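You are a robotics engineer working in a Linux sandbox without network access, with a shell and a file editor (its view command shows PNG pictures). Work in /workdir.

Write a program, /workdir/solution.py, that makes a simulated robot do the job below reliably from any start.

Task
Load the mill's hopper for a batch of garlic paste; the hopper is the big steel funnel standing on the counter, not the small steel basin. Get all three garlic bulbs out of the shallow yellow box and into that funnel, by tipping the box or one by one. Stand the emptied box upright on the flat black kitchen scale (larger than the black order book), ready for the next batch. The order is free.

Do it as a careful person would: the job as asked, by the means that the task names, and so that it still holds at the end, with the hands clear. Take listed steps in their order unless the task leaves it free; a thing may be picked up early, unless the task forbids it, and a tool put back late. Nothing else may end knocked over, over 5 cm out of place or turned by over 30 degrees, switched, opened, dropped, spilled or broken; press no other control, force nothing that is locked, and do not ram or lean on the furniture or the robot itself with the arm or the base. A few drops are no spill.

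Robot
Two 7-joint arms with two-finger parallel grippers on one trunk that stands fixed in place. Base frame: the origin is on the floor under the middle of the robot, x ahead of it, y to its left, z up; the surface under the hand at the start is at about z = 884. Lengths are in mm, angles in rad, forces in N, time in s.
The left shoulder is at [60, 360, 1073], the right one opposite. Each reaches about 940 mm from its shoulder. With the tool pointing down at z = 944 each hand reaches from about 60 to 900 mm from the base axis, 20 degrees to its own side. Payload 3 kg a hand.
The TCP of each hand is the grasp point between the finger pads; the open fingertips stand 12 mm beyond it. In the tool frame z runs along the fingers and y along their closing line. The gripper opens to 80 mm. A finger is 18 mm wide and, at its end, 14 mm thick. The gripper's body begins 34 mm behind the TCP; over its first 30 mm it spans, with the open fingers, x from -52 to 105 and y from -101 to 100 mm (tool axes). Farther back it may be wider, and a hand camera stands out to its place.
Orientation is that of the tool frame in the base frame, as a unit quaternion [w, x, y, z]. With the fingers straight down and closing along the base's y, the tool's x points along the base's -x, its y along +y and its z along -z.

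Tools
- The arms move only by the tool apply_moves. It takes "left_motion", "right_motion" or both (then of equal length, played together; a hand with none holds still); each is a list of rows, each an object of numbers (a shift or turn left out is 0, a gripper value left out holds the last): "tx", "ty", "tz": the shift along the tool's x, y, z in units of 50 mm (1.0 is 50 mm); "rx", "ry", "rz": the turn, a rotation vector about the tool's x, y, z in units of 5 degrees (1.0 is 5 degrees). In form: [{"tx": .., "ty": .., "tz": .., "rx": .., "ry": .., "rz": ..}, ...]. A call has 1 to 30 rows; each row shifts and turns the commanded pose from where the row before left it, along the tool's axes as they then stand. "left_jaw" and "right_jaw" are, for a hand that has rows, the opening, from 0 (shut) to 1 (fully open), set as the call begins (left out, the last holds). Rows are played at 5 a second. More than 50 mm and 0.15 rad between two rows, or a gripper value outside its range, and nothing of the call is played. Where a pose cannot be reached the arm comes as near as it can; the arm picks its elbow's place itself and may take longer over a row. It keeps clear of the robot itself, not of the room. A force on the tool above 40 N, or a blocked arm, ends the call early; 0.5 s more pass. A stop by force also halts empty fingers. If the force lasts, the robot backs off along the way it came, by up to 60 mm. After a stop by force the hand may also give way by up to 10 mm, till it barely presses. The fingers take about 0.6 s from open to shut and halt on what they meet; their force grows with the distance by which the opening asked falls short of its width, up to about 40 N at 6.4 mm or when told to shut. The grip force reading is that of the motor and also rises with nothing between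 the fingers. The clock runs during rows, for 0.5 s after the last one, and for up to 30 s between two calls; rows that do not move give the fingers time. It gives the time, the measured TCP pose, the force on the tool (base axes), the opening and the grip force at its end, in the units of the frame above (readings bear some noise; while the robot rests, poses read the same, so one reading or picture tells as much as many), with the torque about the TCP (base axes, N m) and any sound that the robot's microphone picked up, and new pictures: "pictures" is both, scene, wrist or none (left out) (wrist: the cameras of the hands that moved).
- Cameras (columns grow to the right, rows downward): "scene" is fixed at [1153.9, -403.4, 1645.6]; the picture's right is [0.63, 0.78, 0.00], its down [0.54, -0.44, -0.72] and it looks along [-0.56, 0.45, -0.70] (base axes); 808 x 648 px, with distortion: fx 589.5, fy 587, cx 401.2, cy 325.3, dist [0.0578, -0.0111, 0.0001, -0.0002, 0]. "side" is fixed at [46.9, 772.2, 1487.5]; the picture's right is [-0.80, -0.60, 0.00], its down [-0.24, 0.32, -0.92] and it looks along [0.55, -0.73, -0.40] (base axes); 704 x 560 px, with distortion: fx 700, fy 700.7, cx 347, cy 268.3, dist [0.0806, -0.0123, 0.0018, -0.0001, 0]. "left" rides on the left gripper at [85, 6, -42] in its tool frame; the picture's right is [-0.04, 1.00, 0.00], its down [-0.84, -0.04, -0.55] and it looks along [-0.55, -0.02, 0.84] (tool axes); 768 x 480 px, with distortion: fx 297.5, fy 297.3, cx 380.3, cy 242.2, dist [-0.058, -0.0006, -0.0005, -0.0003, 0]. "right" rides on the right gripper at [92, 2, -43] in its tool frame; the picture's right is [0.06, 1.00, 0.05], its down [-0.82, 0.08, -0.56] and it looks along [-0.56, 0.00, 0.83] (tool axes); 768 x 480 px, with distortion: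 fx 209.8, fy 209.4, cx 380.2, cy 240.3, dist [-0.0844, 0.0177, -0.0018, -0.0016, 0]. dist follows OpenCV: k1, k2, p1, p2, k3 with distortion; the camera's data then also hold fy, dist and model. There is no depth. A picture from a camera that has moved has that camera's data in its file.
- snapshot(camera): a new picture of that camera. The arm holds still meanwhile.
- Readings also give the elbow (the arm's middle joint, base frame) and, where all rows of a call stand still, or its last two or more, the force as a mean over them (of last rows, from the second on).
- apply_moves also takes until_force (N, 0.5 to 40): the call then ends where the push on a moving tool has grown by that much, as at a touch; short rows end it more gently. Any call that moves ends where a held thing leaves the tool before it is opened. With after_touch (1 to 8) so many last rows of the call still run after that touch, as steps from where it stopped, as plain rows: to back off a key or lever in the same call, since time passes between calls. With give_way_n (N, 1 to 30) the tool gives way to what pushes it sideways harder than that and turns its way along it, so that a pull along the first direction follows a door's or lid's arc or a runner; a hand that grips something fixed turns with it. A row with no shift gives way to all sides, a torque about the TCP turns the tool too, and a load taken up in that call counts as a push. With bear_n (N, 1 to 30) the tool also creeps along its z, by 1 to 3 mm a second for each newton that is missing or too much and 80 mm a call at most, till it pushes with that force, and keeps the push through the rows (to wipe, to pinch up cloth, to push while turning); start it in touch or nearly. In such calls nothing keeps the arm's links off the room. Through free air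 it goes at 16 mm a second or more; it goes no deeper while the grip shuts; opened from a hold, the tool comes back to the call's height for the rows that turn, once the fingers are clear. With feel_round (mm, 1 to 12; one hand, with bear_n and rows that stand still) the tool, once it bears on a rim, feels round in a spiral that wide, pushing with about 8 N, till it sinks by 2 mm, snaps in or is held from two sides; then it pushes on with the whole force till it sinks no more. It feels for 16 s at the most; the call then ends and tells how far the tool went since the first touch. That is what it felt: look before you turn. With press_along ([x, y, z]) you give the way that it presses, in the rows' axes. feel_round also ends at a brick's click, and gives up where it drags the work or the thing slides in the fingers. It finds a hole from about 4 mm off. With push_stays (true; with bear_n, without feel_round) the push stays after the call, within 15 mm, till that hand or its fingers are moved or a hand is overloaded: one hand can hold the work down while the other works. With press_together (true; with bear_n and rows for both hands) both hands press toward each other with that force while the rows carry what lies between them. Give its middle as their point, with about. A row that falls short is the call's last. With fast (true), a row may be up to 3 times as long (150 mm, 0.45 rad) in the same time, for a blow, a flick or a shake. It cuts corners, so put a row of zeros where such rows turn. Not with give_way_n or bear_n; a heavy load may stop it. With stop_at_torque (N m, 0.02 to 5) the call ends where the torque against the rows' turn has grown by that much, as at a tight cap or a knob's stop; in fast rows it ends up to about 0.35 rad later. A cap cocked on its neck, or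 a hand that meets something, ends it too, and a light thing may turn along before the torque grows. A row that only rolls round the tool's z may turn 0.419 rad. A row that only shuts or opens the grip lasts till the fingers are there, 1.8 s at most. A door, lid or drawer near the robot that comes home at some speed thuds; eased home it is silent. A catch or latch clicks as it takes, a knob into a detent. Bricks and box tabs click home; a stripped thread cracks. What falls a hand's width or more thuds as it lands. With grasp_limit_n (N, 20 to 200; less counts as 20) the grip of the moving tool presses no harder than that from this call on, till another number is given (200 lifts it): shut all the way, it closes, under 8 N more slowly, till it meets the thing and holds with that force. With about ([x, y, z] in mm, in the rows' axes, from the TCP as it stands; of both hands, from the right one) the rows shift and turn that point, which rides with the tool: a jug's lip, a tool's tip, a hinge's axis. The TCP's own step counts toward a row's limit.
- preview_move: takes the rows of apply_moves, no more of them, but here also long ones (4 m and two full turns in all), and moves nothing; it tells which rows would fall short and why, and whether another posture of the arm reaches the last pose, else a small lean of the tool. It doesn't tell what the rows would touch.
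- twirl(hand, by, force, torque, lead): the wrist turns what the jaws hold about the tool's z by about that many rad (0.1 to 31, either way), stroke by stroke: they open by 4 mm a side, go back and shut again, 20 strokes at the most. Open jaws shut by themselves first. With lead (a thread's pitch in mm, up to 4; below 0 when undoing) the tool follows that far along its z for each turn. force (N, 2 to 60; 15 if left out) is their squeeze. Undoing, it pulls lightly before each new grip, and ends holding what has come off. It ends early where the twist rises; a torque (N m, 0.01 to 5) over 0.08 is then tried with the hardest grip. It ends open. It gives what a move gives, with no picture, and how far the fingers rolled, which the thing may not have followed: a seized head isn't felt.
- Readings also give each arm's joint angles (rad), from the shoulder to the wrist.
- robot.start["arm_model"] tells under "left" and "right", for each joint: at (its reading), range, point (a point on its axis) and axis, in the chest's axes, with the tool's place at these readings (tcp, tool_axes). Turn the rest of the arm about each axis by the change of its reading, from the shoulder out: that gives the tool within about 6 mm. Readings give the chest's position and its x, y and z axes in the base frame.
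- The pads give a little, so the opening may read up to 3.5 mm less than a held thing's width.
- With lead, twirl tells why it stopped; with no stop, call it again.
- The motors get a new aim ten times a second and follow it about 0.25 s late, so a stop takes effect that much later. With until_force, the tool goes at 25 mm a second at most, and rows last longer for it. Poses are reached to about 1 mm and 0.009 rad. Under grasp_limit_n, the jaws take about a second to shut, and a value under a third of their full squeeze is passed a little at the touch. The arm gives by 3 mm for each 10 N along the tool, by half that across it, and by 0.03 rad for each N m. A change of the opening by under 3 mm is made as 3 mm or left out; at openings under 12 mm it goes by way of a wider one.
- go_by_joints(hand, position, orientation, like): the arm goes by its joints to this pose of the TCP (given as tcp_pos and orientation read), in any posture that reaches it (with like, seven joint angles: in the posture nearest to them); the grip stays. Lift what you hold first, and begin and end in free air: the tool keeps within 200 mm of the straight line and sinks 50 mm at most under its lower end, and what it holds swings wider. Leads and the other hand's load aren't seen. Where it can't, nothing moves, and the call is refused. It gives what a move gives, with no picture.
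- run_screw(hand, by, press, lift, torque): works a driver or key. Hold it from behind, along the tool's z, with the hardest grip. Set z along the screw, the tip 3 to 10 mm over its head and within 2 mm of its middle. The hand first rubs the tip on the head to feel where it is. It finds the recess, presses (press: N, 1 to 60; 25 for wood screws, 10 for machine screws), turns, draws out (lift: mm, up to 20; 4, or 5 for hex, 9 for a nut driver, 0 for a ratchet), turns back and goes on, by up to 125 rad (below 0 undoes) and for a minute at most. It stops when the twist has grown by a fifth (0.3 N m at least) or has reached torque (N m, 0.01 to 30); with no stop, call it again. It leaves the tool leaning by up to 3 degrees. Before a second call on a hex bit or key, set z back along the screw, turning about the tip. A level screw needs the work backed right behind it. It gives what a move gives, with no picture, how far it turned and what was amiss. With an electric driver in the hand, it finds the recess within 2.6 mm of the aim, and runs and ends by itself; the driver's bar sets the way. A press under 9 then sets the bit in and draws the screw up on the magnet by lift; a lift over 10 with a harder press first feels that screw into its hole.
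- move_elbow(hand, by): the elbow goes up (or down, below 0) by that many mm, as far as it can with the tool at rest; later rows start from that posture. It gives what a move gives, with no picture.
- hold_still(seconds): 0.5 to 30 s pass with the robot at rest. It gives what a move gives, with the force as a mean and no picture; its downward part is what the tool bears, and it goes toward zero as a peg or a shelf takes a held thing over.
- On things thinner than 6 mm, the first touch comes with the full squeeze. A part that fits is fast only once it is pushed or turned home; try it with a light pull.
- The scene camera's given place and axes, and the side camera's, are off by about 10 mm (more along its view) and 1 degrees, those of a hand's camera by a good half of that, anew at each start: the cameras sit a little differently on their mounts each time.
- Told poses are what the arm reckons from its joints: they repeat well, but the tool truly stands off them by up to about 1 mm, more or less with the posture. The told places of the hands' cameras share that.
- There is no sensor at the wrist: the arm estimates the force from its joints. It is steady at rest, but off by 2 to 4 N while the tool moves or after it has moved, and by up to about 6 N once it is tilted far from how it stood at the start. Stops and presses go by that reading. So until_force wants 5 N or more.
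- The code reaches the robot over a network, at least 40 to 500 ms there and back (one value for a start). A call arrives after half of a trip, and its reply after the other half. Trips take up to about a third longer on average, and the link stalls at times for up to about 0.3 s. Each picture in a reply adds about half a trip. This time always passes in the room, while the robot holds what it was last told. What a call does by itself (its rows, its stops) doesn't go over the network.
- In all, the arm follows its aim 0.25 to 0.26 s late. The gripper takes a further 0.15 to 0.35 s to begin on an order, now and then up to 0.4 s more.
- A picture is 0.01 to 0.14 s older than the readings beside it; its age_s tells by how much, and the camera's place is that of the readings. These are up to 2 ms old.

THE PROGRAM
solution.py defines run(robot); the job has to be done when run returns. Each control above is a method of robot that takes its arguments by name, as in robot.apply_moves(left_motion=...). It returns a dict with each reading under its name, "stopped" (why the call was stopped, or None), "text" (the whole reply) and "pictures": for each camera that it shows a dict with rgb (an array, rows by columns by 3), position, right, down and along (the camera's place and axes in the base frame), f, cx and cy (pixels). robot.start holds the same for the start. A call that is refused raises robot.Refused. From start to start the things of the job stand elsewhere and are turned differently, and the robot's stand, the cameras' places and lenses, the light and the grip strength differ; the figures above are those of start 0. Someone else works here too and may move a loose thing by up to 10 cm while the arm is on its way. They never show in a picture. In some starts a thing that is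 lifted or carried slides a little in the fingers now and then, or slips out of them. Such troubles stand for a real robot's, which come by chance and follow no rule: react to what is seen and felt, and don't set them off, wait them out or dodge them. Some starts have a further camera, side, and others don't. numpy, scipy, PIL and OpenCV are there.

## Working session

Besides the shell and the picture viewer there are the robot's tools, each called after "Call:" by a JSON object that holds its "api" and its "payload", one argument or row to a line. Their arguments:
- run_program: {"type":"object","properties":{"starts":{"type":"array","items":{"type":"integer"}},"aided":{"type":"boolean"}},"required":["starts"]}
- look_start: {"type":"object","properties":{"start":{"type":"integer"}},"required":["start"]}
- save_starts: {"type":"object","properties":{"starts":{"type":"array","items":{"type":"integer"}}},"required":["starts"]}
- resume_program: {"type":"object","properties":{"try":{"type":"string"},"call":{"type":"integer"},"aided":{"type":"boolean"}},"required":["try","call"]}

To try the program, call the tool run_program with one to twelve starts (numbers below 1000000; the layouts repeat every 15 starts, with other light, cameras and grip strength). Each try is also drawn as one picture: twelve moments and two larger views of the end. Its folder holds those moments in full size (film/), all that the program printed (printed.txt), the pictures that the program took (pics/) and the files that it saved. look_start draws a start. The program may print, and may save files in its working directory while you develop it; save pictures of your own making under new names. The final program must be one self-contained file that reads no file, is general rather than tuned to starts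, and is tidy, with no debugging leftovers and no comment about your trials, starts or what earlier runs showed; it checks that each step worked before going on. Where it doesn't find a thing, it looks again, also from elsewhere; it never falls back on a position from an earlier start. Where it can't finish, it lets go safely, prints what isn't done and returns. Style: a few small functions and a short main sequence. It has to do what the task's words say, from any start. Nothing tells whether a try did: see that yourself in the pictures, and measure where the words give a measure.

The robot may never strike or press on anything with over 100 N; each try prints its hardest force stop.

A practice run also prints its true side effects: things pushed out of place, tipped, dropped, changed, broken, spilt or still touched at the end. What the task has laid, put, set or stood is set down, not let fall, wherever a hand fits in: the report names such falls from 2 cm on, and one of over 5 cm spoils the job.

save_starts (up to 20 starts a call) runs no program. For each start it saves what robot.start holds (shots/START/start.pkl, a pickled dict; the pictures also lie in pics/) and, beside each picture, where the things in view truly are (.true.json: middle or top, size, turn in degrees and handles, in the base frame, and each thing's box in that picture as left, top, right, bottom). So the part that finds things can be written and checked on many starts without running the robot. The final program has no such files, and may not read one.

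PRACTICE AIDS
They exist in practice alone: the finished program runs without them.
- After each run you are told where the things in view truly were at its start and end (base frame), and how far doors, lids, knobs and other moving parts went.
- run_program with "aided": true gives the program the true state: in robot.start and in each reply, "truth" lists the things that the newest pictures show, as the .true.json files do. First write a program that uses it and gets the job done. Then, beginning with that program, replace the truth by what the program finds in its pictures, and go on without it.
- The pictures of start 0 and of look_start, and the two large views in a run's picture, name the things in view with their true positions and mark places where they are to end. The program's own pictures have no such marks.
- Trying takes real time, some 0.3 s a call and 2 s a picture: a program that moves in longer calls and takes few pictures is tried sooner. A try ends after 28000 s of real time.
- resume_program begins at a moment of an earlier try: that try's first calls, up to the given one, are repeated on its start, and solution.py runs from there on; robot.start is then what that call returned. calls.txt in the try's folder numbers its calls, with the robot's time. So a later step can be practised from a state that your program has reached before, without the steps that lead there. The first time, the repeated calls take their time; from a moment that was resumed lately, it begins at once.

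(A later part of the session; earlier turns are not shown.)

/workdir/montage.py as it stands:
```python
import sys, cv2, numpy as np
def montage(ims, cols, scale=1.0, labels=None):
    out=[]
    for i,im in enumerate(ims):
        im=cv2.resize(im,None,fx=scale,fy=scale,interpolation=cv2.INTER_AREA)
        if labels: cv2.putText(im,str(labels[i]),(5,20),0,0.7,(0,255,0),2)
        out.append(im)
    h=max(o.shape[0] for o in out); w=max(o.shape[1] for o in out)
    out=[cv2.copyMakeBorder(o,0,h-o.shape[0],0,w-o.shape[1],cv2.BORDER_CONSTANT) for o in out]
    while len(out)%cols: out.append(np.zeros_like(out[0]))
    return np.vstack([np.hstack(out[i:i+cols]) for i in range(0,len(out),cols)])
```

View /workdir/v/sc_018_start26.png

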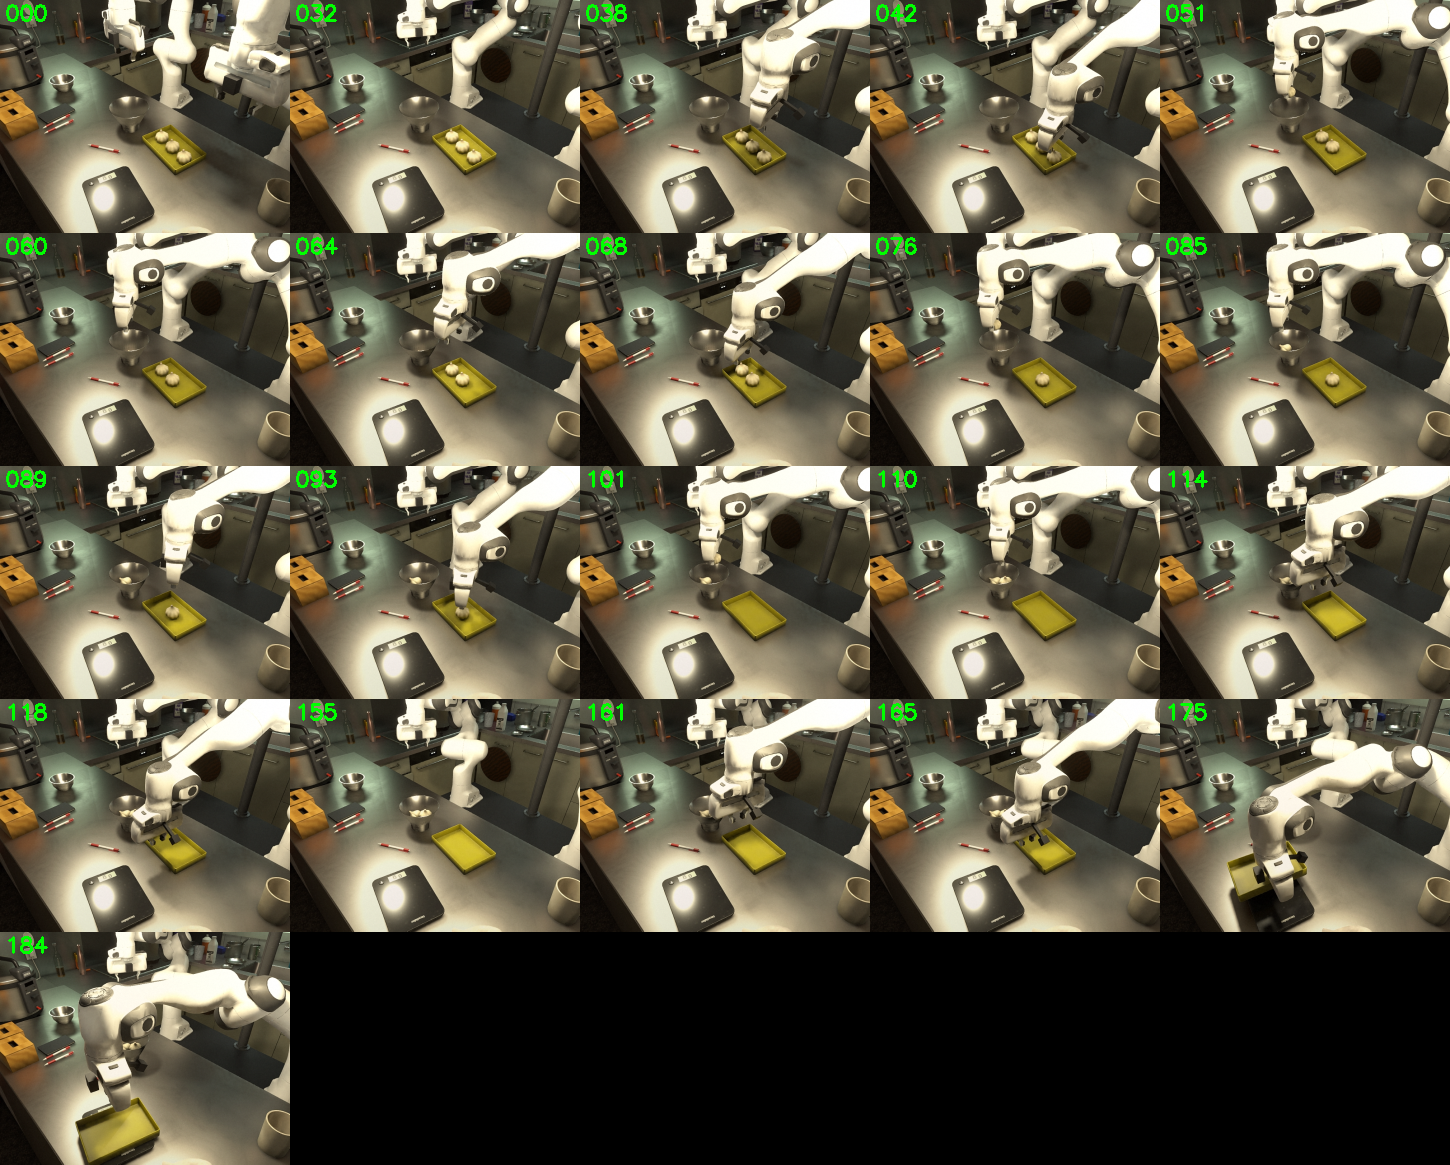

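View /workdir/v/sc_018_start29.png

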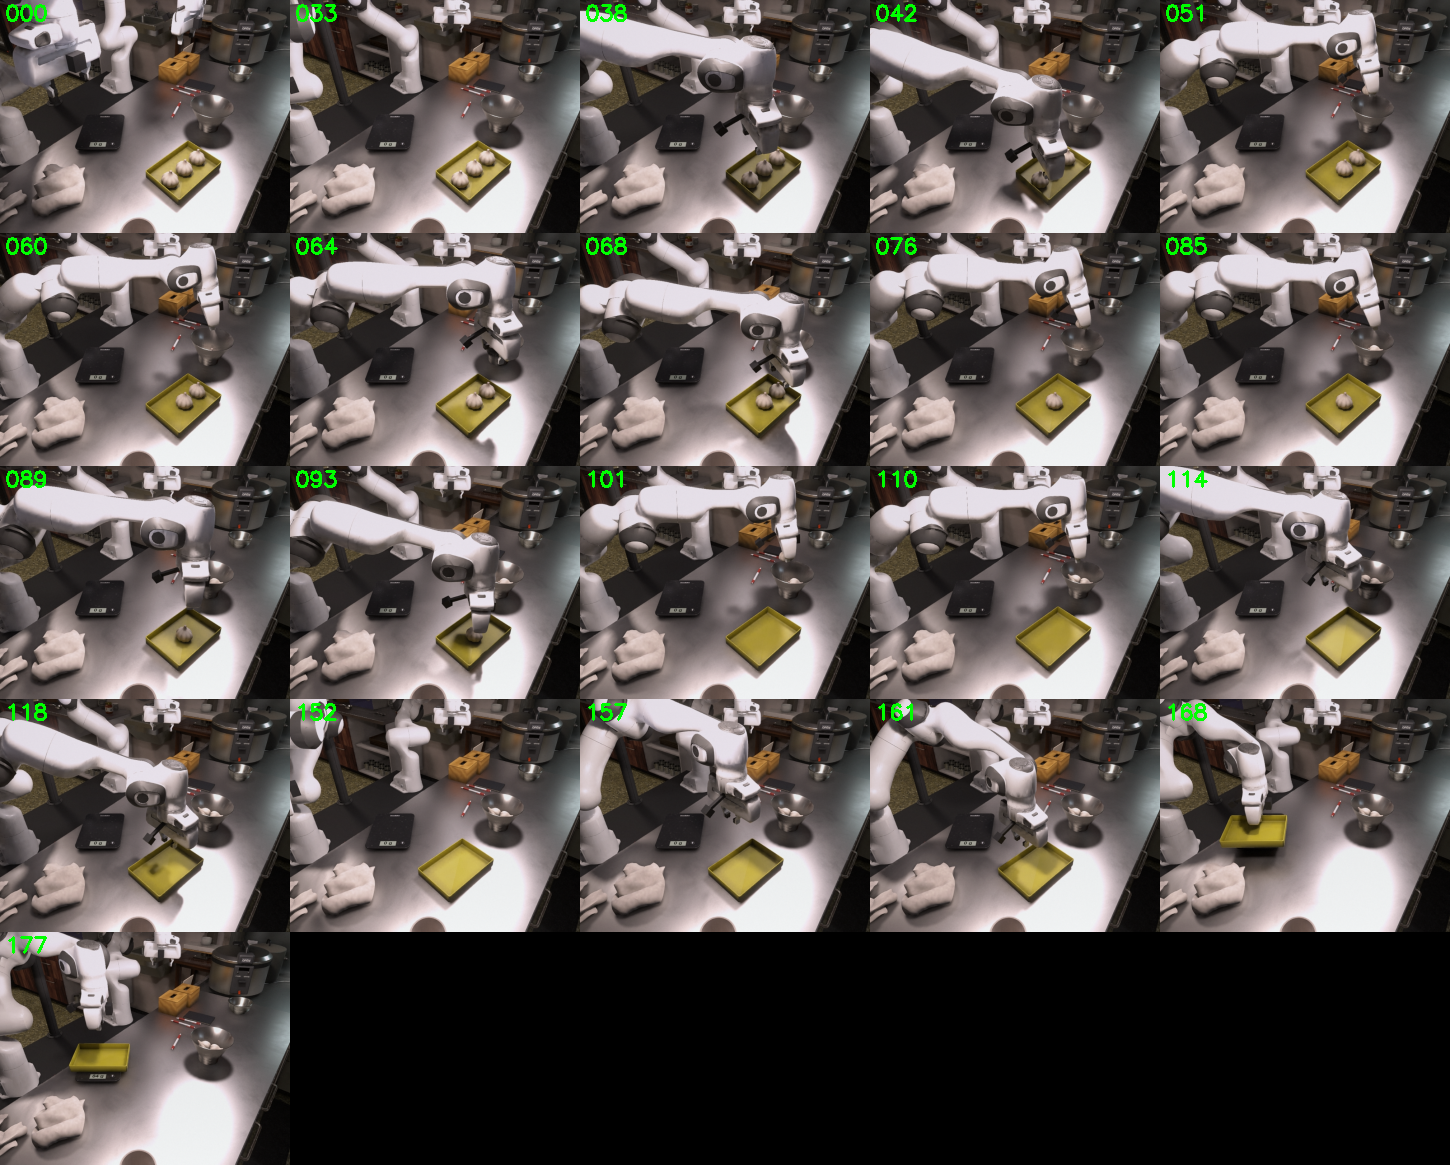

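Call:
{"api": "run_program", "payload": {
  "starts": [35,36,37,38,39,40,41,42,43,44,45,46]
}}

```text
start 35: the program ran to its end; ended at 232 s after 121 calls; force stops 0; side effects: none; picture: runs/019_start35/film.png
truly, at the start (base frame, mm): garlic bulb middle [807.0, -267.0, 907.0], turned -88.0 degrees; mill hopper middle [773.0, 82.0, 933.0], turned -88.0 degrees; garlic bulb middle [801.0, -127.0, 907.0], turned -88.0 degrees; garlic bulb middle [804.0, -197.0, 907.0], turned -88.0 degrees; yellow food box middle [804.0, -197.0, 893.0], turned 2.0 degrees; kitchen scale middle [480.0, -214.0, 886.0], turned 64.0 degrees; mug middle [715.0, -486.0, 933.0], turned -122.0 degrees; dish cloth middle [474.0, -461.0, 896.0], its own corners [[376.0, -405.0, 878.0], [443.0, -457.0, 878.0], [514.0, -457.0, 878.0], [496.0, -373.0, 878.0]], 27% lying open; ballpoint pen middle [601.0, 27.0, 882.0], turned -16.0 degrees; kitchen scale tare button middle [581.0, -203.0, 896.0], slid to -0.0 (shut 0.0, open 2.0); ballpoint pen middle [586.0, 284.0, 882.0], turned -5.0 degrees; ballpoint pen middle [601.0, 328.0, 882.0], turned 0.0 degrees
truly, at the end (base frame, mm): garlic bulb middle [766.0, 82.0, 907.0], turned -132.0 degrees; mill hopper middle [773.0, 82.0, 933.0], turned -88.0 degrees; garlic bulb middle [740.0, 71.0, 944.0], turned -100.0 degrees; garlic bulb middle [801.0, 77.0, 934.0], turned -94.0 degrees; yellow food box middle [469.0, -209.0, 911.0], turned -26.0 degrees; kitchen scale middle [480.0, -214.0, 886.0], turned 64.0 degrees; tissue box middle [469.0, 413.0, 921.0], turned -93.0 degrees; dish cloth middle [368.0, -628.0, 895.0], its own corners [[389.0, -529.0, 888.0], [396.0, -648.0, 878.0], [316.0, -734.0, 878.0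], [320.0, -521.0, 878.0]], 34% lying open; dish cloth middle [474.0, -461.0, 896.0], its own corners [[376.0, -405.0, 878.0], [443.0, -457.0, 878.0], [514.0, -457.0, 878.0], [496.0, -373.0, 878.0]], 27% lying open; tissue box middle [495.0, 548.0, 921.0], turned -94.0 degrees; payment notice middle [437.0, 695.0, 926.0], turned -95.0 degrees; ballpoint pen middle [601.0, 328.0, 882.0], turned 0.0 degrees; ballpoint pen middle [586.0, 284.0, 882.0], turned -5.0 degrees; order book cover middle [638.0, 390.0, 886.0], turned to -0.0 degrees (shut 0.0, open 170.0); order book middle [638.0, 390.0, 881.0], turned -92.0 degrees; kitchen scale tare button middle [581.0, -203.0, 896.0], slid to -0.0 (shut 0.0, open 2.0)
truly, parts that move: kitchen scale tare button slides from 0 (shut) to 2 (open) mm: -0 at the start, -0 to -0 on the way, -0 at the end; order book cover turns from 0 (shut) to 170 (open) degrees: -0 at the start, -0 to -0 on the way, -0 at the end; top counter drawer slides from 0 (shut) to 460 (open) mm: 0 at the start, 0 to 0 on the way, 0 at the end
Done.

start 36: the program ran to its end; ended at 219 s after 127 calls; force stops 0; side effects: none; picture: runs/019_start36/film.png
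truly, at the start (base frame, mm): garlic bulb middle [812.0, -221.0, 902.0], turned -108.0 degrees; mill hopper middle [788.0, 87.0, 928.0], turned -84.0 degrees; garlic bulb middle [855.0, -88.0, 902.0], turned -108.0 degrees; garlic bulb middle [834.0, -154.0, 902.0], turned -108.0 degrees; yellow food box middle [834.0, -154.0, 888.0], turned -18.0 degrees; kitchen scale middle [500.0, -135.0, 881.0], turned -78.0 degrees; ballpoint pen middle [654.0, 63.0, 877.0], turned -51.0 degrees; ballpoint pen middle [564.0, 301.0, 877.0], turned 1.0 degrees; ballpoint pen middle [575.0, 346.0, 877.0], turned 6.0 degrees; kitchen scale tare button middle [428.0, -207.0, 892.0], slid to -0.0 (shut 0.0, open 2.0); order book cover middle [605.0, 412.0, 881.0], turned to -0.0 degrees (shut 0.0, open 170.0); order book middle [605.0, 412.0, 876.0], turned -86.0 degrees; tissue box middle [435.0, 417.0, 916.0], turned -87.0 degrees
truly, at the end (base frame, mm): garlic bulb middle [763.0, 109.0, 947.0], turned -28.0 degrees; mill hopper middle [788.0, 87.0, 928.0], turned -84.0 degrees; garlic bulb middle [813.0, 80.0, 929.0], turned -44.0 degrees; garlic bulb middle [781.0, 91.0, 902.0], turned -64.0 degrees; yellow food box middle [512.0, -132.0, 906.0], turned 12.0 degrees; kitchen scale middle [500.0, -135.0, 881.0], turned -78.0 degrees; tissue box middle [435.0, 417.0, 916.0], turned -87.0 degrees; tissue box middle [447.0, 554.0, 916.0], turned -88.0 degrees; dish cloth middle [444.0, -629.0, 890.0], its own corners [[455.0, -528.0, 883.0], [474.0, -645.0, 873.0], [403.0, -740.0, 873.0], [385.0, -528.0, 873.0]], 34% lying open; payment notice middle [373.0, 694.0, 921.0], turned -89.0 degrees; dish cloth middle [532.0, -452.0, 891.0], its own corners [[429.0, -406.0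, 873.0], [500.0, -451.0, 873.0], [571.0, -443.0, 873.0], [544.0, -362.0, 873.0]], 27% lying open; kitchen scale tare button middle [428.0, -207.0, 892.0], slid to -0.0 (shut 0.0, open 2.0); ballpoint pen middle [575.0, 346.0, 877.0], turned 6.0 degrees; order book cover middle [605.0, 412.0, 881.0], turned to -0.0 degrees (shut 0.0, open 170.0); order book middle [605.0, 412.0, 876.0], turned -86.0 degrees; ballpoint pen middle [564.0, 301.0, 877.0], turned 1.0 degrees
truly, parts that move: kitchen scale tare button slides from 0 (shut) to 2 (open) mm: -0 at the start, -0 to -0 on the way, -0 at the end; order book cover turns from 0 (shut) to 170 (open) degrees: -0 at the start, -0 to -0 on the way, -0 at the end
Done.

start 37: the program ran to its end; ended at 212 s after 126 calls; force stops 0; side effects: none; picture: runs/019_start37/film.png
truly, at the start (base frame, mm): garlic bulb middle [827.0, -118.0, 906.0], turned -96.0 degrees; mill hopper middle [758.0, 223.0, 932.0], turned -74.0 degrees; garlic bulb middle [841.0, 21.0, 906.0], turned -96.0 degrees; garlic bulb middle [834.0, -48.0, 906.0], turned -96.0 degrees; yellow food box middle [834.0, -48.0, 892.0], turned -6.0 degrees; kitchen scale middle [518.0, -95.0, 885.0], turned -86.0 degrees; dish cloth middle [578.0, -366.0, 894.0], its own corners [[470.0, -333.0, 877.0], [546.0, -369.0, 877.0], [616.0, -353.0, 877.0], [580.0, -276.0, 877.0]], 27% lying open; ballpoint pen middle [564.0, 149.0, 881.0], turned -57.0 degrees; kitchen scale tare button middle [437.0, -156.0, 895.0], slid to -0.0 (shut 0.0, open 2.0); ballpoint pen middle [522.0, 385.0, 881.0], turned 8.0 degrees; ballpoint pen middle [527.0, 431.0, 881.0], turned 13.0 degrees; dish cloth middle [511.0, -553.0, 893.0],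 its own corners [[510.0, -451.0, 887.0], [543.0, -565.0, 877.0], [484.0, -667.0, 877.0], [441.0, -459.0, 877.0]], 34% lying open; mug middle [867.0, -423.0, 932.0], turned -25.0 degrees
truly, at the end (base frame, mm): garlic bulb middle [731.0, 241.0, 950.0], turned -19.0 degrees; mill hopper middle [758.0, 223.0, 932.0], turned -74.0 degrees; garlic bulb middle [750.0, 225.0, 906.0], turned -25.0 degrees; garlic bulb middle [784.0, 217.0, 931.0], turned -71.0 degrees; yellow food box middle [531.0, -92.0, 910.0], turned 4.0 degrees; kitchen scale middle [518.0, -95.0, 885.0], turned -86.0 degrees; tissue box middle [380.0, 485.0, 920.0], turned -80.0 degrees; dish cloth middle [511.0, -553.0, 893.0], its own corners [[510.0, -451.0, 887.0], [543.0, -565.0, 877.0], [484.0, -667.0, 877.0], [441.0, -459.0, 877.0]], 34% lying open; ballpoint pen middle [527.0, 431.0, 881.0], turned 13.0 degrees; ballpoint pen middle [522.0, 385.0, 881.0], turned 8.0 degrees; order book cover middle [550.0, 500.0, 885.0], turned to -0.0 degrees (shut 0.0, open 170.0); order book middle [550.0, 500.0, 880.0], turned -79.0 degrees; dish cloth middle [578.0, -366.0, 894.0], its own corners [[470.0, -333.0, 877.0], [546.0, -369.0, 877.0], [616.0, -353.0, 877.0], [580.0, -276.0, 877.0]], 27% lying open; kitchen scale tare button middle [437.0, -156.0, 895.0], slid to -0.0 (shut 0.0, open 2.0)
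truly, parts that move: kitchen scale tare button slides from 0 (shut) to 2 (open) mm: -0 at the start, -0 to -0 on the way, -0 at the end; order book cover turns from 0 (shut) to 170 (open) degrees: -0 at the start, -0 to -0 on the way, -0 at the end
Done.

start 38: the program ran to its end; ended at 230 s after 126 calls; force stops 0; side effects: none; picture: runs/019_start38/film.png
truly, at the start (base frame, mm): garlic bulb middle [796.0, -172.0, 905.0], turned -99.0 degrees; mill hopper middle [767.0, 172.0, 931.0], turned -101.0 degrees; garlic bulb middle [818.0, -34.0, 905.0], turned -99.0 degrees; garlic bulb middle [807.0, -103.0, 905.0], turned -99.0 degrees; yellow food box middle [807.0, -103.0, 890.0], turned -9.0 degrees; kitchen scale middle [541.0, -169.0, 884.0], turned -77.0 degrees; kitchen scale tare button middle [470.0, -242.0, 894.0], slid to -0.0 (shut 0.0, open 2.0); ballpoint pen middle [584.0, 104.0, 880.0], turned -36.0 degrees; dish cloth middle [494.0, -394.0, 893.0], its own corners [[393.0, -345.0, 876.0], [462.0, -392.0, 876.0], [534.0, -387.0, 876.0], [510.0, -305.0, 876.0]], 27% lying open; ballpoint pen middle [557.0, 357.0, 880.0], turned -1.0 degrees; ballpoint pen middle [569.0, 401.0, 880.0], turned 4.0 degrees; mug middle [728.0, -434.0, 931.0], turned -52.0 degrees; order book cover middle [602.0, 466.0, 884.0], turned to -0.0 degrees (shut 0.0, open 170.0); order book middle [602.0, 466.0, 879.0], turned -88.0 degrees; tissue box middle [432.0, 477.0, 919.0], turned -89.0 degrees
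truly, at the end (base frame, mm): garlic bulb middle [764.0, 171.0, 905.0], turned -7.0 degrees; mill hopper middle [767.0, 172.0, 931.0], turned -101.0 degrees; garlic bulb middle [735.0, 182.0, 942.0], turned -60.0 degrees; garlic bulb middle [794.0, 170.0, 934.0], turned -74.0 degrees; yellow food box middle [559.0, -167.0, 908.0], turned 13.0 degrees; kitchen scale middle [541.0, -169.0, 884.0], turned -77.0 degrees; tissue box middle [432.0, 477.0, 919.0], turned -89.0 degrees; dish cloth middle [399.0, -568.0, 892.0], its own corners [[414.0, -467.0, 885.0], [429.0, -585.0, 876.0], [354.0, -677.0, 876.0], [344.0, -465.0, 876.0]], 34% lying open; tissue box middle [449.0, 614.0, 919.0], turned -90.0 degrees; dish cloth middle [494.0, -394.0, 893.0], its own corners [[392.0, -342.0, 880.0], [462.0, -392.0, 876.0], [534.0, -387.0, 877.0], [536.0, -297.0, 876.0]], 27% lying open; kitchen scale tare button middle [470.0, -242.0, 894.0], slid to -0.0 (shut 0.0, open 2.0); ballpoint pen middle [569.0, 401.0, 880.0], turned 4.0 degrees; ballpoint pen middle [557.0, 357.0, 880.0], turned -1.0 degrees; order book cover middle [602.0, 466.0, 884.0], turned to -0.0 degrees (shut 0.0, open 170.0); order book middle [602.0, 466.0, 879.0], turned -88.0 degrees
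truly, parts that move: kitchen scale tare button slides from 0 (shut) to 2 (open) mm: -0 at the start, -0 to -0 on the way, -0 at the end; order book cover turns from 0 (shut) to 170 (open) degrees: -0 at the start, -0 to -0 on the way, -0 at the end
Done.

start 39: the program ran to its end; ended at 230 s after 127 calls; force stops 0; side effects: none; picture: runs/019_start39/film.png
truly, at the start (base frame, mm): garlic bulb middle [840.0, -212.0, 916.0], turned -79.0 degrees; mill hopper middle [785.0, 125.0, 942.0], turned -90.0 degrees; garlic bulb middle [813.0, -75.0, 916.0], turned -79.0 degrees; garlic bulb middle [827.0, -143.0, 916.0], turned -79.0 degrees; yellow food box middle [827.0, -143.0, 902.0], turned 11.0 degrees; kitchen scale middle [498.0, -216.0, 896.0], turned -85.0 degrees; dish cloth middle [505.0, -426.0, 905.0], its own corners [[406.0, -372.0, 887.0], [473.0, -422.0, 887.0], [545.0, -420.0, 887.0], [524.0, -337.0, 887.0]], 27% lying open; kitchen scale tare button middle [417.0, -279.0, 906.0], slid to -0.0 (shut 0.0, open 2.0); mug middle [719.0, -528.0, 943.0], turned -118.0 degrees; dish cloth middle [403.0, -595.0, 904.0], its own corners [[422.0, -496.0, 897.0], [433.0, -614.0, 887.0], [355.0, -703.0, 887.0], [352.0, -490.0, 887.0]], 34% lying open
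truly, at the end (base frame, mm): garlic bulb middle [759.0, 140.0, 964.0], turned -41.0 degrees; mill hopper middle [785.0, 125.0, 942.0], turned -90.0 degrees; garlic bulb middle [780.0, 132.0, 916.0], turned -45.0 degrees; garlic bulb middle [807.0, 108.0, 941.0], turned -54.0 degrees; yellow food box middle [511.0, -214.0, 920.0], turned 6.0 degrees; kitchen scale middle [498.0, -216.0, 896.0], turned -85.0 degrees; tissue box middle [474.0, 448.0, 931.0], turned -91.0 degrees; dish cloth middle [403.0, -595.0, 904.0], its own corners [[422.0, -496.0, 897.0], [433.0, -614.0, 887.0], [355.0, -703.0, 887.0], [352.0, -490.0, 887.0]], 34% lying open; tissue box middle [496.0, 584.0, 931.0], turned -92.0 degrees; dish cloth middle [505.0, -426.0, 903.0], its own corners [[405.0, -371.0, 887.0], [473.0, -422.0, 887.0], [545.0, -420.0, 887.0], [525.0, -336.0, 887.0]], 27% lying open; kitchen scale tare button middle [417.0, -279.0, 906.0], slid to -0.0 (shut 0.0, open 2.0); payment notice middle [433.0, 729.0, 935.0], turned -93.0 degrees; ballpoint pen middle [608.0, 367.0, 892.0], turned 2.0 degrees; ballpoint pen middle [594.0, 323.0, 892.0], turned -3.0 degrees; order book cover middle [643.0, 431.0, 895.0], turned to -0.0 degrees (shut 0.0, open 170.0); order book middle [643.0, 431.0, 891.0], turned -90.0 degrees
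truly, parts that move: kitchen scale tare button slides from 0 (shut) to 2 (open) mm: -0 at the start, -0 to -0 on the way, -0 at the end; order book cover turns from 0 (shut) to 170 (open) degrees: -0 at the start, -0 to -0 on the way, -0 at the end
Done.

start 40: the program ran to its end; ended at 265 s after 126 calls; force stops 0; side effects: none; picture: runs/019_start40/film.png
truly, at the start (base frame, mm): garlic bulb middle [845.0, -167.0, 905.0], turned -78.0 degrees; mill hopper middle [787.0, 166.0, 931.0], turned -78.0 degrees; garlic bulb middle [815.0, -30.0, 905.0], turned -78.0 degrees; garlic bulb middle [830.0, -99.0, 905.0], turned -78.0 degrees; yellow food box middle [830.0, -99.0, 891.0], turned 12.0 degrees; kitchen scale middle [495.0, -134.0, 884.0], turned 136.0 degrees; dish cloth middle [554.0, -420.0, 893.0], its own corners [[448.0, -380.0, 876.0], [522.0, -421.0, 876.0], [593.0, -409.0, 876.0], [561.0, -329.0, 876.0]], 27% lying open; ballpoint pen middle [541.0, 334.0, 880.0], turned 5.0 degrees; kitchen scale tare button middle [516.0, -34.0, 894.0], slid to -0.0 (shut 0.0, open 2.0); ballpoint pen middle [670.0, 140.0, 880.0], turned -88.0 degrees; ballpoint pen middle [549.0, 379.0, 880.0], turned 10.0 degrees; tissue box middle [405.0, 441.0, 919.0], turned -83.0 degrees; mug middle [759.0, -451.0, 931.0], turned -77.0 degrees
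truly, at the end (base frame, mm): garlic bulb middle [758.0, 178.0, 951.0], turned -32.0 degrees; mill hopper middle [788.0, 166.0, 931.0], turned -79.0 degrees; garlic bulb middle [779.0, 169.0, 905.0], turned -27.0 degrees; garlic bulb middle [813.0, 158.0, 929.0], turned -46.0 degrees; yellow food box middle [487.0, -144.0, 909.0], turned 45.0 degrees; kitchen scale middle [495.0, -134.0, 884.0], turned 136.0 degrees; tissue box middle [405.0, 441.0, 919.0], turned -83.0 degrees; tissue box middle [408.0, 579.0, 919.0], turned -84.0 degrees; dish cloth middle [476.0, -602.0, 892.0], its own corners [[481.0, -500.0, 886.0], [508.0, -616.0, 876.0], [443.0, -715.0, 876.0], [412.0, -505.0, 876.0]], 34% lying open; payment notice middle [326.0, 715.0, 924.0], turned -85.0 degrees; dish cloth middle [554.0, -420.0, 893.0], its own corners [[448.0, -380.0, 876.0], [522.0, -421.0, 876.0], [593.0, -409.0, 876.0], [561.0, -329.0, 876.0]], 27% lying open; ballpoint pen middle [549.0, 379.0, 880.0], turned 10.0 degrees; order book cover middle [575.0, 447.0, 884.0], turned to -0.0 degrees (shut 0.0, open 170.0); order book middle [575.0, 447.0, 879.0], turned -82.0 degrees; ballpoint pen middle [541.0, 334.0, 880.0], turned 5.0 degrees
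truly, parts that move: kitchen scale tare button slides from 0 (shut) to 2 (open) mm: -0 at the start, -0 to -0 on the way, -0 at the end; order book cover turns from 0 (shut) to 170 (open) degrees: -0 at the start, -0 to -0 on the way, -0 at the end
Done.

start 41: the program ran to its end; ended at 201 s after 124 calls; force stops 0; side effects: none; picture: runs/019_start41/film.png
truly, at the start (base frame, mm): garlic bulb middle [478.0, 148.0, 917.0], turned 84.0 degrees; mill hopper middle [515.0, -150.0, 943.0], turned 91.0 degrees; garlic bulb middle [465.0, 8.0, 917.0], turned 84.0 degrees; garlic bulb middle [472.0, 78.0, 917.0], turned 84.0 degrees; yellow food box middle [472.0, 78.0, 903.0], turned 174.0 degrees; kitchen scale middle [770.0, 134.0, 896.0], turned -11.0 degrees; mug middle [427.0, 477.0, 944.0], turned 112.0 degrees
truly, at the end (base frame, mm): mill hopper middle [515.0, -150.0, 943.0], turned 91.0 degrees; garlic bulb middle [494.0, -127.0, 954.0], turned 110.0 degrees; garlic bulb middle [528.0, -176.0, 943.0], turned 109.0 degrees; yellow food box middle [772.0, 147.0, 921.0], turned -101.0 degrees; kitchen scale middle [770.0, 134.0, 896.0], turned -11.0 degrees; mug middle [427.0, 477.0, 944.0], turned 112.0 degrees; top counter drawer middle [463.0, 436.0, 751.0], slid to 0.0 (shut 0.0, open 460.0); steel basin middle [599.0, -676.0, 918.0], turned 94.0 degrees
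truly, parts that move: kitchen scale tare button slides from 0 (shut) to 2 (open) mm: -0 at the start, -0 to -0 on the way, -0 at the end; top counter drawer slides from 0 (shut) to 460 (open) mm: 0 at the start, 0 to 0 on the way, 0 at the end; order book cover turns from 0 (shut) to 170 (open) degrees: -0 at the start, -0 to -0 on the way, -0 at the end
Done.

start 42: the program ran to its end; ended at 326 s after 168 calls; force stops 0; side effects: none; picture: runs/019_start42/film.png
truly, at the start (base frame, mm): garlic bulb middle [739.0, -68.0, 906.0], turned -97.0 degrees; mill hopper middle [670.0, 290.0, 932.0], turned -91.0 degrees; garlic bulb middle [756.0, 70.0, 906.0], turned -97.0 degrees; garlic bulb middle [747.0, 1.0, 906.0], turned -97.0 degrees; yellow food box middle [747.0, 1.0, 892.0], turned -7.0 degrees; kitchen scale middle [473.0, -50.0, 885.0], turned 50.0 degrees; ballpoint pen middle [497.0, 234.0, 881.0], turned 25.0 degrees; ballpoint pen middle [436.0, 437.0, 881.0], turned 7.0 degrees; ballpoint pen middle [442.0, 483.0, 881.0], turned 12.0 degrees; kitchen scale tare button middle [574.0, -63.0, 895.0], slid to -0.0 (shut 0.0, open 2.0)
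truly, at the end (base frame, mm): garlic bulb middle [661.0, 290.0, 906.0], turned -157.0 degrees; mill hopper middle [670.0, 290.0, 932.0], turned -91.0 degrees; garlic bulb middle [697.0, 280.0, 930.0], turned -162.0 degrees; garlic bulb middle [638.0, 301.0, 944.0], turned -131.0 degrees; yellow food box middle [464.0, -42.0, 910.0], turned -40.0 degrees; kitchen scale middle [473.0, -50.0, 885.0], turned 50.0 degrees; tissue box middle [296.0, 539.0, 920.0], turned -81.0 degrees; dish cloth middle [411.0, -500.0, 893.0], its own corners [[412.0, -399.0, 887.0], [444.0, -513.0, 877.0], [382.0, -615.0, 877.0], [342.0, -406.0, 877.0]], 34% lying open; ballpoint pen middle [436.0, 437.0, 881.0], turned 7.0 degrees; ballpoint pen middle [442.0, 483.0, 881.0], turned 12.0 degrees; tissue box middle [293.0, 676.0, 920.0], turned -82.0 degrees; order book cover middle [465.0, 552.0, 885.0], turned to -0.0 degrees (shut 0.0, open 170.0); order book middle [465.0, 552.0, 880.0], turned -80.0 degrees; dish cloth middle [481.0, -315.0, 894.0], its own corners [[374.0, -280.0, 877.0], [449.0, -317.0, 877.0], [519.0, -303.0, 877.0], [484.0, -224.0, 877.0]], 27% lying open; ballpoint pen middle [497.0, 234.0, 881.0], turned 25.0 degrees; payment notice middle [205.0, 809.0, 925.0], turned -83.0 degrees
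truly, parts that move: kitchen scale tare button slides from 0 (shut) to 2 (open) mm: -0 at the start, -0 to -0 on the way, -0 at the end; order book cover turns from 0 (shut) to 170 (open) degrees: -0 at the start, -0 to -0 on the way, -0 at the end
Trouble: stopped in row 4 (right hand): the held thing left the tool; the commanded pose is now the measured one
Done.

start 43: the program ran to its end; ended at 370 s after 201 calls; force stops 0; side effects: none; picture: runs/019_start43/film.png
truly, at the start (base frame, mm): garlic bulb middle [812.0, -199.0, 917.0], turned -73.0 degrees; mill hopper middle [734.0, 129.0, 943.0], turned -108.0 degrees; garlic bulb middle [772.0, -65.0, 917.0], turned -73.0 degrees; garlic bulb middle [792.0, -132.0, 917.0], turned -73.0 degrees; yellow food box middle [792.0, -132.0, 903.0], turned 17.0 degrees; kitchen scale middle [408.0, -138.0, 896.0], turned -6.0 degrees; kitchen scale tare button middle [454.0, -230.0, 907.0], slid to -0.0 (shut 0.0, open 2.0); ballpoint pen middle [571.0, 69.0, 892.0], turned -20.0 degrees; dish cloth middle [501.0, -437.0, 906.0], its own corners [[397.0, -394.0, 888.0], [469.0, -437.0, 888.0], [540.0, -428.0, 888.0], [511.0, -347.0, 888.0]], 27% lying open; ballpoint pen middle [516.0, 316.0, 892.0], turned 3.0 degrees; ballpoint pen middle [526.0, 361.0, 892.0], turned 8.0 degrees; mug middle [718.0, -509.0, 944.0], turned -78.0 degrees; order book cover middle [554.0, 428.0, 896.0], turned to -0.0 degrees (shut 0.0, open 170.0); order book middle [554.0, 428.0, 891.0], turned -84.0 degrees
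truly, at the end (base frame, mm): garlic bulb middle [726.0, 126.0, 917.0], turned -135.0 degrees; mill hopper middle [734.0, 129.0, 943.0], turned -108.0 degrees; garlic bulb middle [708.0, 109.0, 953.0], turned -109.0 degrees; garlic bulb middle [760.0, 145.0, 942.0], turned -105.0 degrees; yellow food box middle [410.0, -125.0, 921.0], turned 83.0 degrees; kitchen scale middle [408.0, -138.0, 896.0], turned -6.0 degrees; tissue box middle [384.0, 429.0, 931.0], turned -85.0 degrees; tissue box middle [393.0, 566.0, 931.0], turned -86.0 degrees; dish cloth middle [417.0, -616.0, 905.0], its own corners [[425.0, -515.0, 898.0], [448.0, -632.0, 888.0], [378.0, -728.0, 888.0], [355.0, -517.0, 888.0]], 34% lying open; dish cloth middle [501.0, -437.0, 906.0], its own corners [[397.0, -394.0, 888.0], [469.0, -437.0, 888.0], [540.0, -428.0, 888.0], [511.0, -347.0, 888.0]], 27% lying open; payment notice middle [316.0, 705.0, 936.0], turned -87.0 degrees; ballpoint pen middle [526.0, 361.0, 892.0], turned 8.0 degrees; order book cover middle [554.0, 428.0, 896.0], turned to -0.0 degrees (shut 0.0, open 170.0); order book middle [554.0, 428.0, 891.0], turned -84.0 degrees; ballpoint pen middle [516.0, 316.0, 892.0], turned 3.0 degrees; kitchen scale tare button middle [454.0, -230.0, 907.0], slid to -0.0 (shut 0.0, open 2.0)
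truly, parts that move: kitchen scale tare button slides from 0 (shut) to 2 (open) mm: -0 at the start, -0 to -0 on the way, -0 at the end; order book cover turns from 0 (shut) to 170 (open) degrees: -0 at the start, -0 to -0 on the way, -0 at the end; top counter drawer slides from 0 (shut) to 460 (open) mm: 0 at the start, 0 to 0 on the way, 0 at the end
Trouble: stopped in row 6 (right hand): the held thing left the tool; the commanded pose is now the measured one
Trouble: the box is not seen in its place
Done.

start 44: the program ran to its end; ended at 327 s after 163 calls; force stops 0; side effects: none; picture: runs/019_start44/film.png
truly, at the start (base frame, mm): garlic bulb middle [758.0, -246.0, 918.0], turned -103.0 degrees; mill hopper middle [749.0, 101.0, 944.0], turned -88.0 degrees; garlic bulb middle [791.0, -110.0, 918.0], turned -103.0 degrees; garlic bulb middle [775.0, -178.0, 918.0], turned -103.0 degrees; yellow food box middle [775.0, -178.0, 904.0], turned -13.0 degrees; kitchen scale middle [401.0, -178.0, 897.0], turned 33.0 degrees; kitchen scale tare button middle [495.0, -219.0, 907.0], slid to -0.0 (shut 0.0, open 2.0); dish cloth middle [470.0, -457.0, 906.0], its own corners [[369.0, -408.0, 889.0], [439.0, -455.0, 889.0], [510.0, -450.0, 889.0], [486.0, -367.0, 889.0]], 27% lying open; ballpoint pen middle [575.0, 138.0, 893.0], turned -78.0 degrees; ballpoint pen middle [526.0, 295.0, 893.0], turned 0.0 degrees; dish cloth middle [377.0, -631.0, 905.0], its own corners [[391.0, -531.0, 899.0], [407.0, -648.0, 889.0], [332.0, -741.0, 889.0], [321.0, -528.0, 889.0]], 34% lying open
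truly, at the end (base frame, mm): mill hopper middle [749.0, 101.0, 944.0], turned -88.0 degrees; garlic bulb middle [776.0, 99.0, 945.0], turned -106.0 degrees; garlic bulb middle [716.0, 91.0, 954.0], turned -89.0 degrees; yellow food box middle [394.0, -168.0, 922.0], turned -56.0 degrees; kitchen scale middle [401.0, -178.0, 897.0], turned 33.0 degrees; tissue box middle [401.0, 414.0, 932.0], turned -88.0 degrees; tissue box middle [416.0, 551.0, 932.0], turned -89.0 degrees; dish cloth middle [470.0, -457.0, 906.0], its own corners [[369.0, -408.0, 889.0], [439.0, -455.0, 889.0], [510.0, -450.0, 889.0], [486.0, -367.0, 889.0]], 27% lying open; dish cloth middle [377.0, -631.0, 905.0], its own corners [[391.0, -531.0, 899.0], [407.0, -648.0, 889.0], [332.0, -741.0, 889.0], [321.0, -528.0, 889.0]], 34% lying open; payment notice middle [347.0, 694.0, 937.0], turned -90.0 degrees; ballpoint pen middle [538.0, 339.0, 893.0], turned 5.0 degrees; order book cover middle [570.0, 405.0, 897.0], turned to -0.0 degrees (shut 0.0, open 170.0); order book middle [570.0, 405.0, 892.0], turned -87.0 degrees; ballpoint pen middle [526.0, 295.0, 893.0], turned 0.0 degrees; kitchen scale tare button middle [495.0, -219.0, 907.0], slid to -0.0 (shut 0.0, open 2.0)
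truly, parts that move: kitchen scale tare button slides from 0 (shut) to 2 (open) mm: -0 at the start, -0 to -0 on the way, -0 at the end; order book cover turns from 0 (shut) to 170 (open) degrees: -0 at the start, -0 to -0 on the way, -0 at the end
Trouble: stopped in row 7 (right hand): the held thing left the tool; the commanded pose is now the measured one
Done.

start 45: the program ran to its end; ended at 230 s after 128 calls; force stops 0; side effects: none; picture: runs/019_start45/film.png
truly, at the start (base frame, mm): garlic bulb middle [811.0, -181.0, 914.0], turned -93.0 degrees; mill hopper middle [775.0, 333.0, 940.0], turned -166.0 degrees; garlic bulb middle [819.0, -41.0, 914.0], turned -93.0 degrees; garlic bulb middle [815.0, -111.0, 914.0], turned -93.0 degrees; yellow food box middle [815.0, -111.0, 900.0], turned -3.0 degrees; kitchen scale middle [499.0, -88.0, 893.0], turned 101.0 degrees; kitchen scale tare button middle [574.0, -18.0, 903.0], slid to -0.0 (shut 0.0, open 2.0); dish cloth middle [547.0, -418.0, 903.0], its own corners [[442.0, -377.0, 885.0], [516.0, -418.0, 885.0], [586.0, -408.0, 885.0], [555.0, -328.0, 885.0]], 27% lying open; ballpoint pen middle [662.0, 155.0, 889.0], turned 30.0 degrees; ballpoint pen middle [542.0, 336.0, 889.0], turned 4.0 degrees; mug middle [761.0, -429.0, 940.0], turned -46.0 degrees; ballpoint pen middle [551.0, 381.0, 889.0], turned 9.0 degrees
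truly, at the end (base frame, mm): garlic bulb middle [767.0, 332.0, 914.0], turned 1.0 degrees; mill hopper middle [775.0, 333.0, 940.0], turned -166.0 degrees; garlic bulb middle [744.0, 338.0, 962.0], turned -25.0 degrees; garlic bulb middle [800.0, 337.0, 940.0], turned -59.0 degrees; yellow food box middle [486.0, -90.0, 918.0], turned 10.0 degrees; kitchen scale middle [499.0, -88.0, 893.0], turned 101.0 degrees; tissue box middle [408.0, 445.0, 928.0], turned -84.0 degrees; tissue box middle [412.0, 582.0, 928.0], turned -85.0 degrees; dish cloth middle [468.0, -599.0, 902.0], its own corners [[474.0, -498.0, 895.0], [499.0, -614.0, 885.0], [433.0, -712.0, 885.0], [404.0, -501.0, 885.0]], 34% lying open; payment notice middle [331.0, 719.0, 933.0], turned -86.0 degrees; dish cloth middle [547.0, -418.0, 903.0], its own corners [[442.0, -377.0, 885.0], [516.0, -418.0, 885.0], [586.0, -408.0, 885.0], [555.0, -328.0, 885.0]], 27% lying open; ballpoint pen middle [551.0, 381.0, 889.0], turned 9.0 degrees; order book cover middle [578.0, 449.0, 893.0], turned to -0.0 degrees (shut 0.0, open 170.0); ballpoint pen middle [542.0, 336.0, 889.0], turned 4.0 degrees; order book middle [578.0, 449.0, 888.0], turned -83.0 degrees
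truly, parts that move: kitchen scale tare button slides from 0 (shut) to 2 (open) mm: -0 at the start, -0 to -0 on the way, -0 at the end; order book cover turns from 0 (shut) to 170 (open) degrees: -0 at the start, -0 to -0 on the way, -0 at the end
Done.

start 46: the program ran to its end; ended at 264 s after 127 calls; force stops 0; side effects: none; picture: runs/019_start46/film.png
truly, at the start (base frame, mm): garlic bulb middle [774.0, -183.0, 914.0], turned -76.0 degrees; mill hopper middle [734.0, 168.0, 940.0], turned -101.0 degrees; garlic bulb middle [739.0, -48.0, 914.0], turned -76.0 degrees; garlic bulb middle [756.0, -116.0, 914.0], turned -76.0 degrees; yellow food box middle [756.0, -116.0, 899.0], turned 14.0 degrees; kitchen scale middle [501.0, -70.0, 893.0], turned -30.0 degrees; kitchen scale tare button middle [507.0, -172.0, 903.0], slid to -0.0 (shut 0.0, open 2.0); ballpoint pen middle [533.0, 148.0, 889.0], turned -14.0 degrees
truly, at the end (base frame, mm): garlic bulb middle [726.0, 170.0, 914.0], turned -16.0 degrees; mill hopper middle [734.0, 168.0, 940.0], turned -101.0 degrees; garlic bulb middle [709.0, 192.0, 952.0], turned 7.0 degrees; garlic bulb middle [760.0, 161.0, 937.0], turned -31.0 degrees; yellow food box middle [508.0, -60.0, 917.0], turned 60.0 degrees; kitchen scale middle [501.0, -70.0, 893.0], turned -30.0 degrees; tissue box middle [397.0, 471.0, 928.0], turned -88.0 degrees; dish cloth middle [371.0, -575.0, 901.0], its own corners [[386.0, -474.0, 894.0], [401.0, -592.0, 885.0], [327.0, -684.0, 885.0], [316.0, -472.0, 885.0]], 34% lying open; tissue box middle [413.0, 607.0, 928.0], turned -89.0 degrees; dish cloth middle [465.0, -401.0, 902.0], its own corners [[364.0, -352.0, 885.0], [434.0, -399.0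, 885.0], [505.0, -394.0, 885.0], [481.0, -311.0, 885.0]], 27% lying open; ballpoint pen middle [534.0, 395.0, 889.0], turned 5.0 degrees; ballpoint pen middle [522.0, 351.0, 889.0], turned 0.0 degrees; payment notice middle [344.0, 750.0, 932.0], turned -90.0 degrees; order book cover middle [567.0, 461.0, 893.0], turned to -0.0 degrees (shut 0.0, open 170.0); order book middle [567.0, 461.0, 888.0], turned -87.0 degrees; kitchen scale tare button middle [507.0, -172.0, 903.0], slid to -0.0 (shut 0.0, open 2.0)
truly, parts that move: kitchen scale tare button slides from 0 (shut) to 2 (open) mm: -0 at the start, -0 to -0 on the way, -0 at the end; order book cover turns from 0 (shut) to 170 (open) degrees: -0 at the start, -0 to -0 on the way, -0 at the end; top counter drawer slides from 0 (shut) to 460 (open) mm: 0 at the start, 0 to 0 on the way, 0 at the end
Done.
```

```bash
cd /workdir; cat > dev/gaps.py <<'E'
import cv2,glob,os,sys
import numpy as np
sys.path.insert(0,'/workdir')
from montage import montage
ims=[];labs=[]
for run in sys.argv[1:]:
    ps=sorted(glob.glob(f'/workdir/runs/{run}/pics/*_scene.png'))
    ns=[int(os.path.basename(p)[:3]) for p in ps]
    for i in range(2,len(ps)):
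        if ns[i]-ns[i-1]>25:
            for j in range(i-2,i+3):
                j=min(j,len(ps)-1)
                ims.append(cv2.resize(cv2.imread(ps[j]),(808,648)));labs.append(run[-2:]+':'+str(ns[j]))
cv2.imwrite('/workdir/v/gaps.png',montage(ims,5,300/808,labs))
E
python dev/gaps.py 019_start42 019_start43 019_start44; cat runs/019_start44/printed.txt
```

```text
Trouble: stopped in row 7 (right hand): the held thing left the tool; the commanded pose is now the measured one
Done.
```

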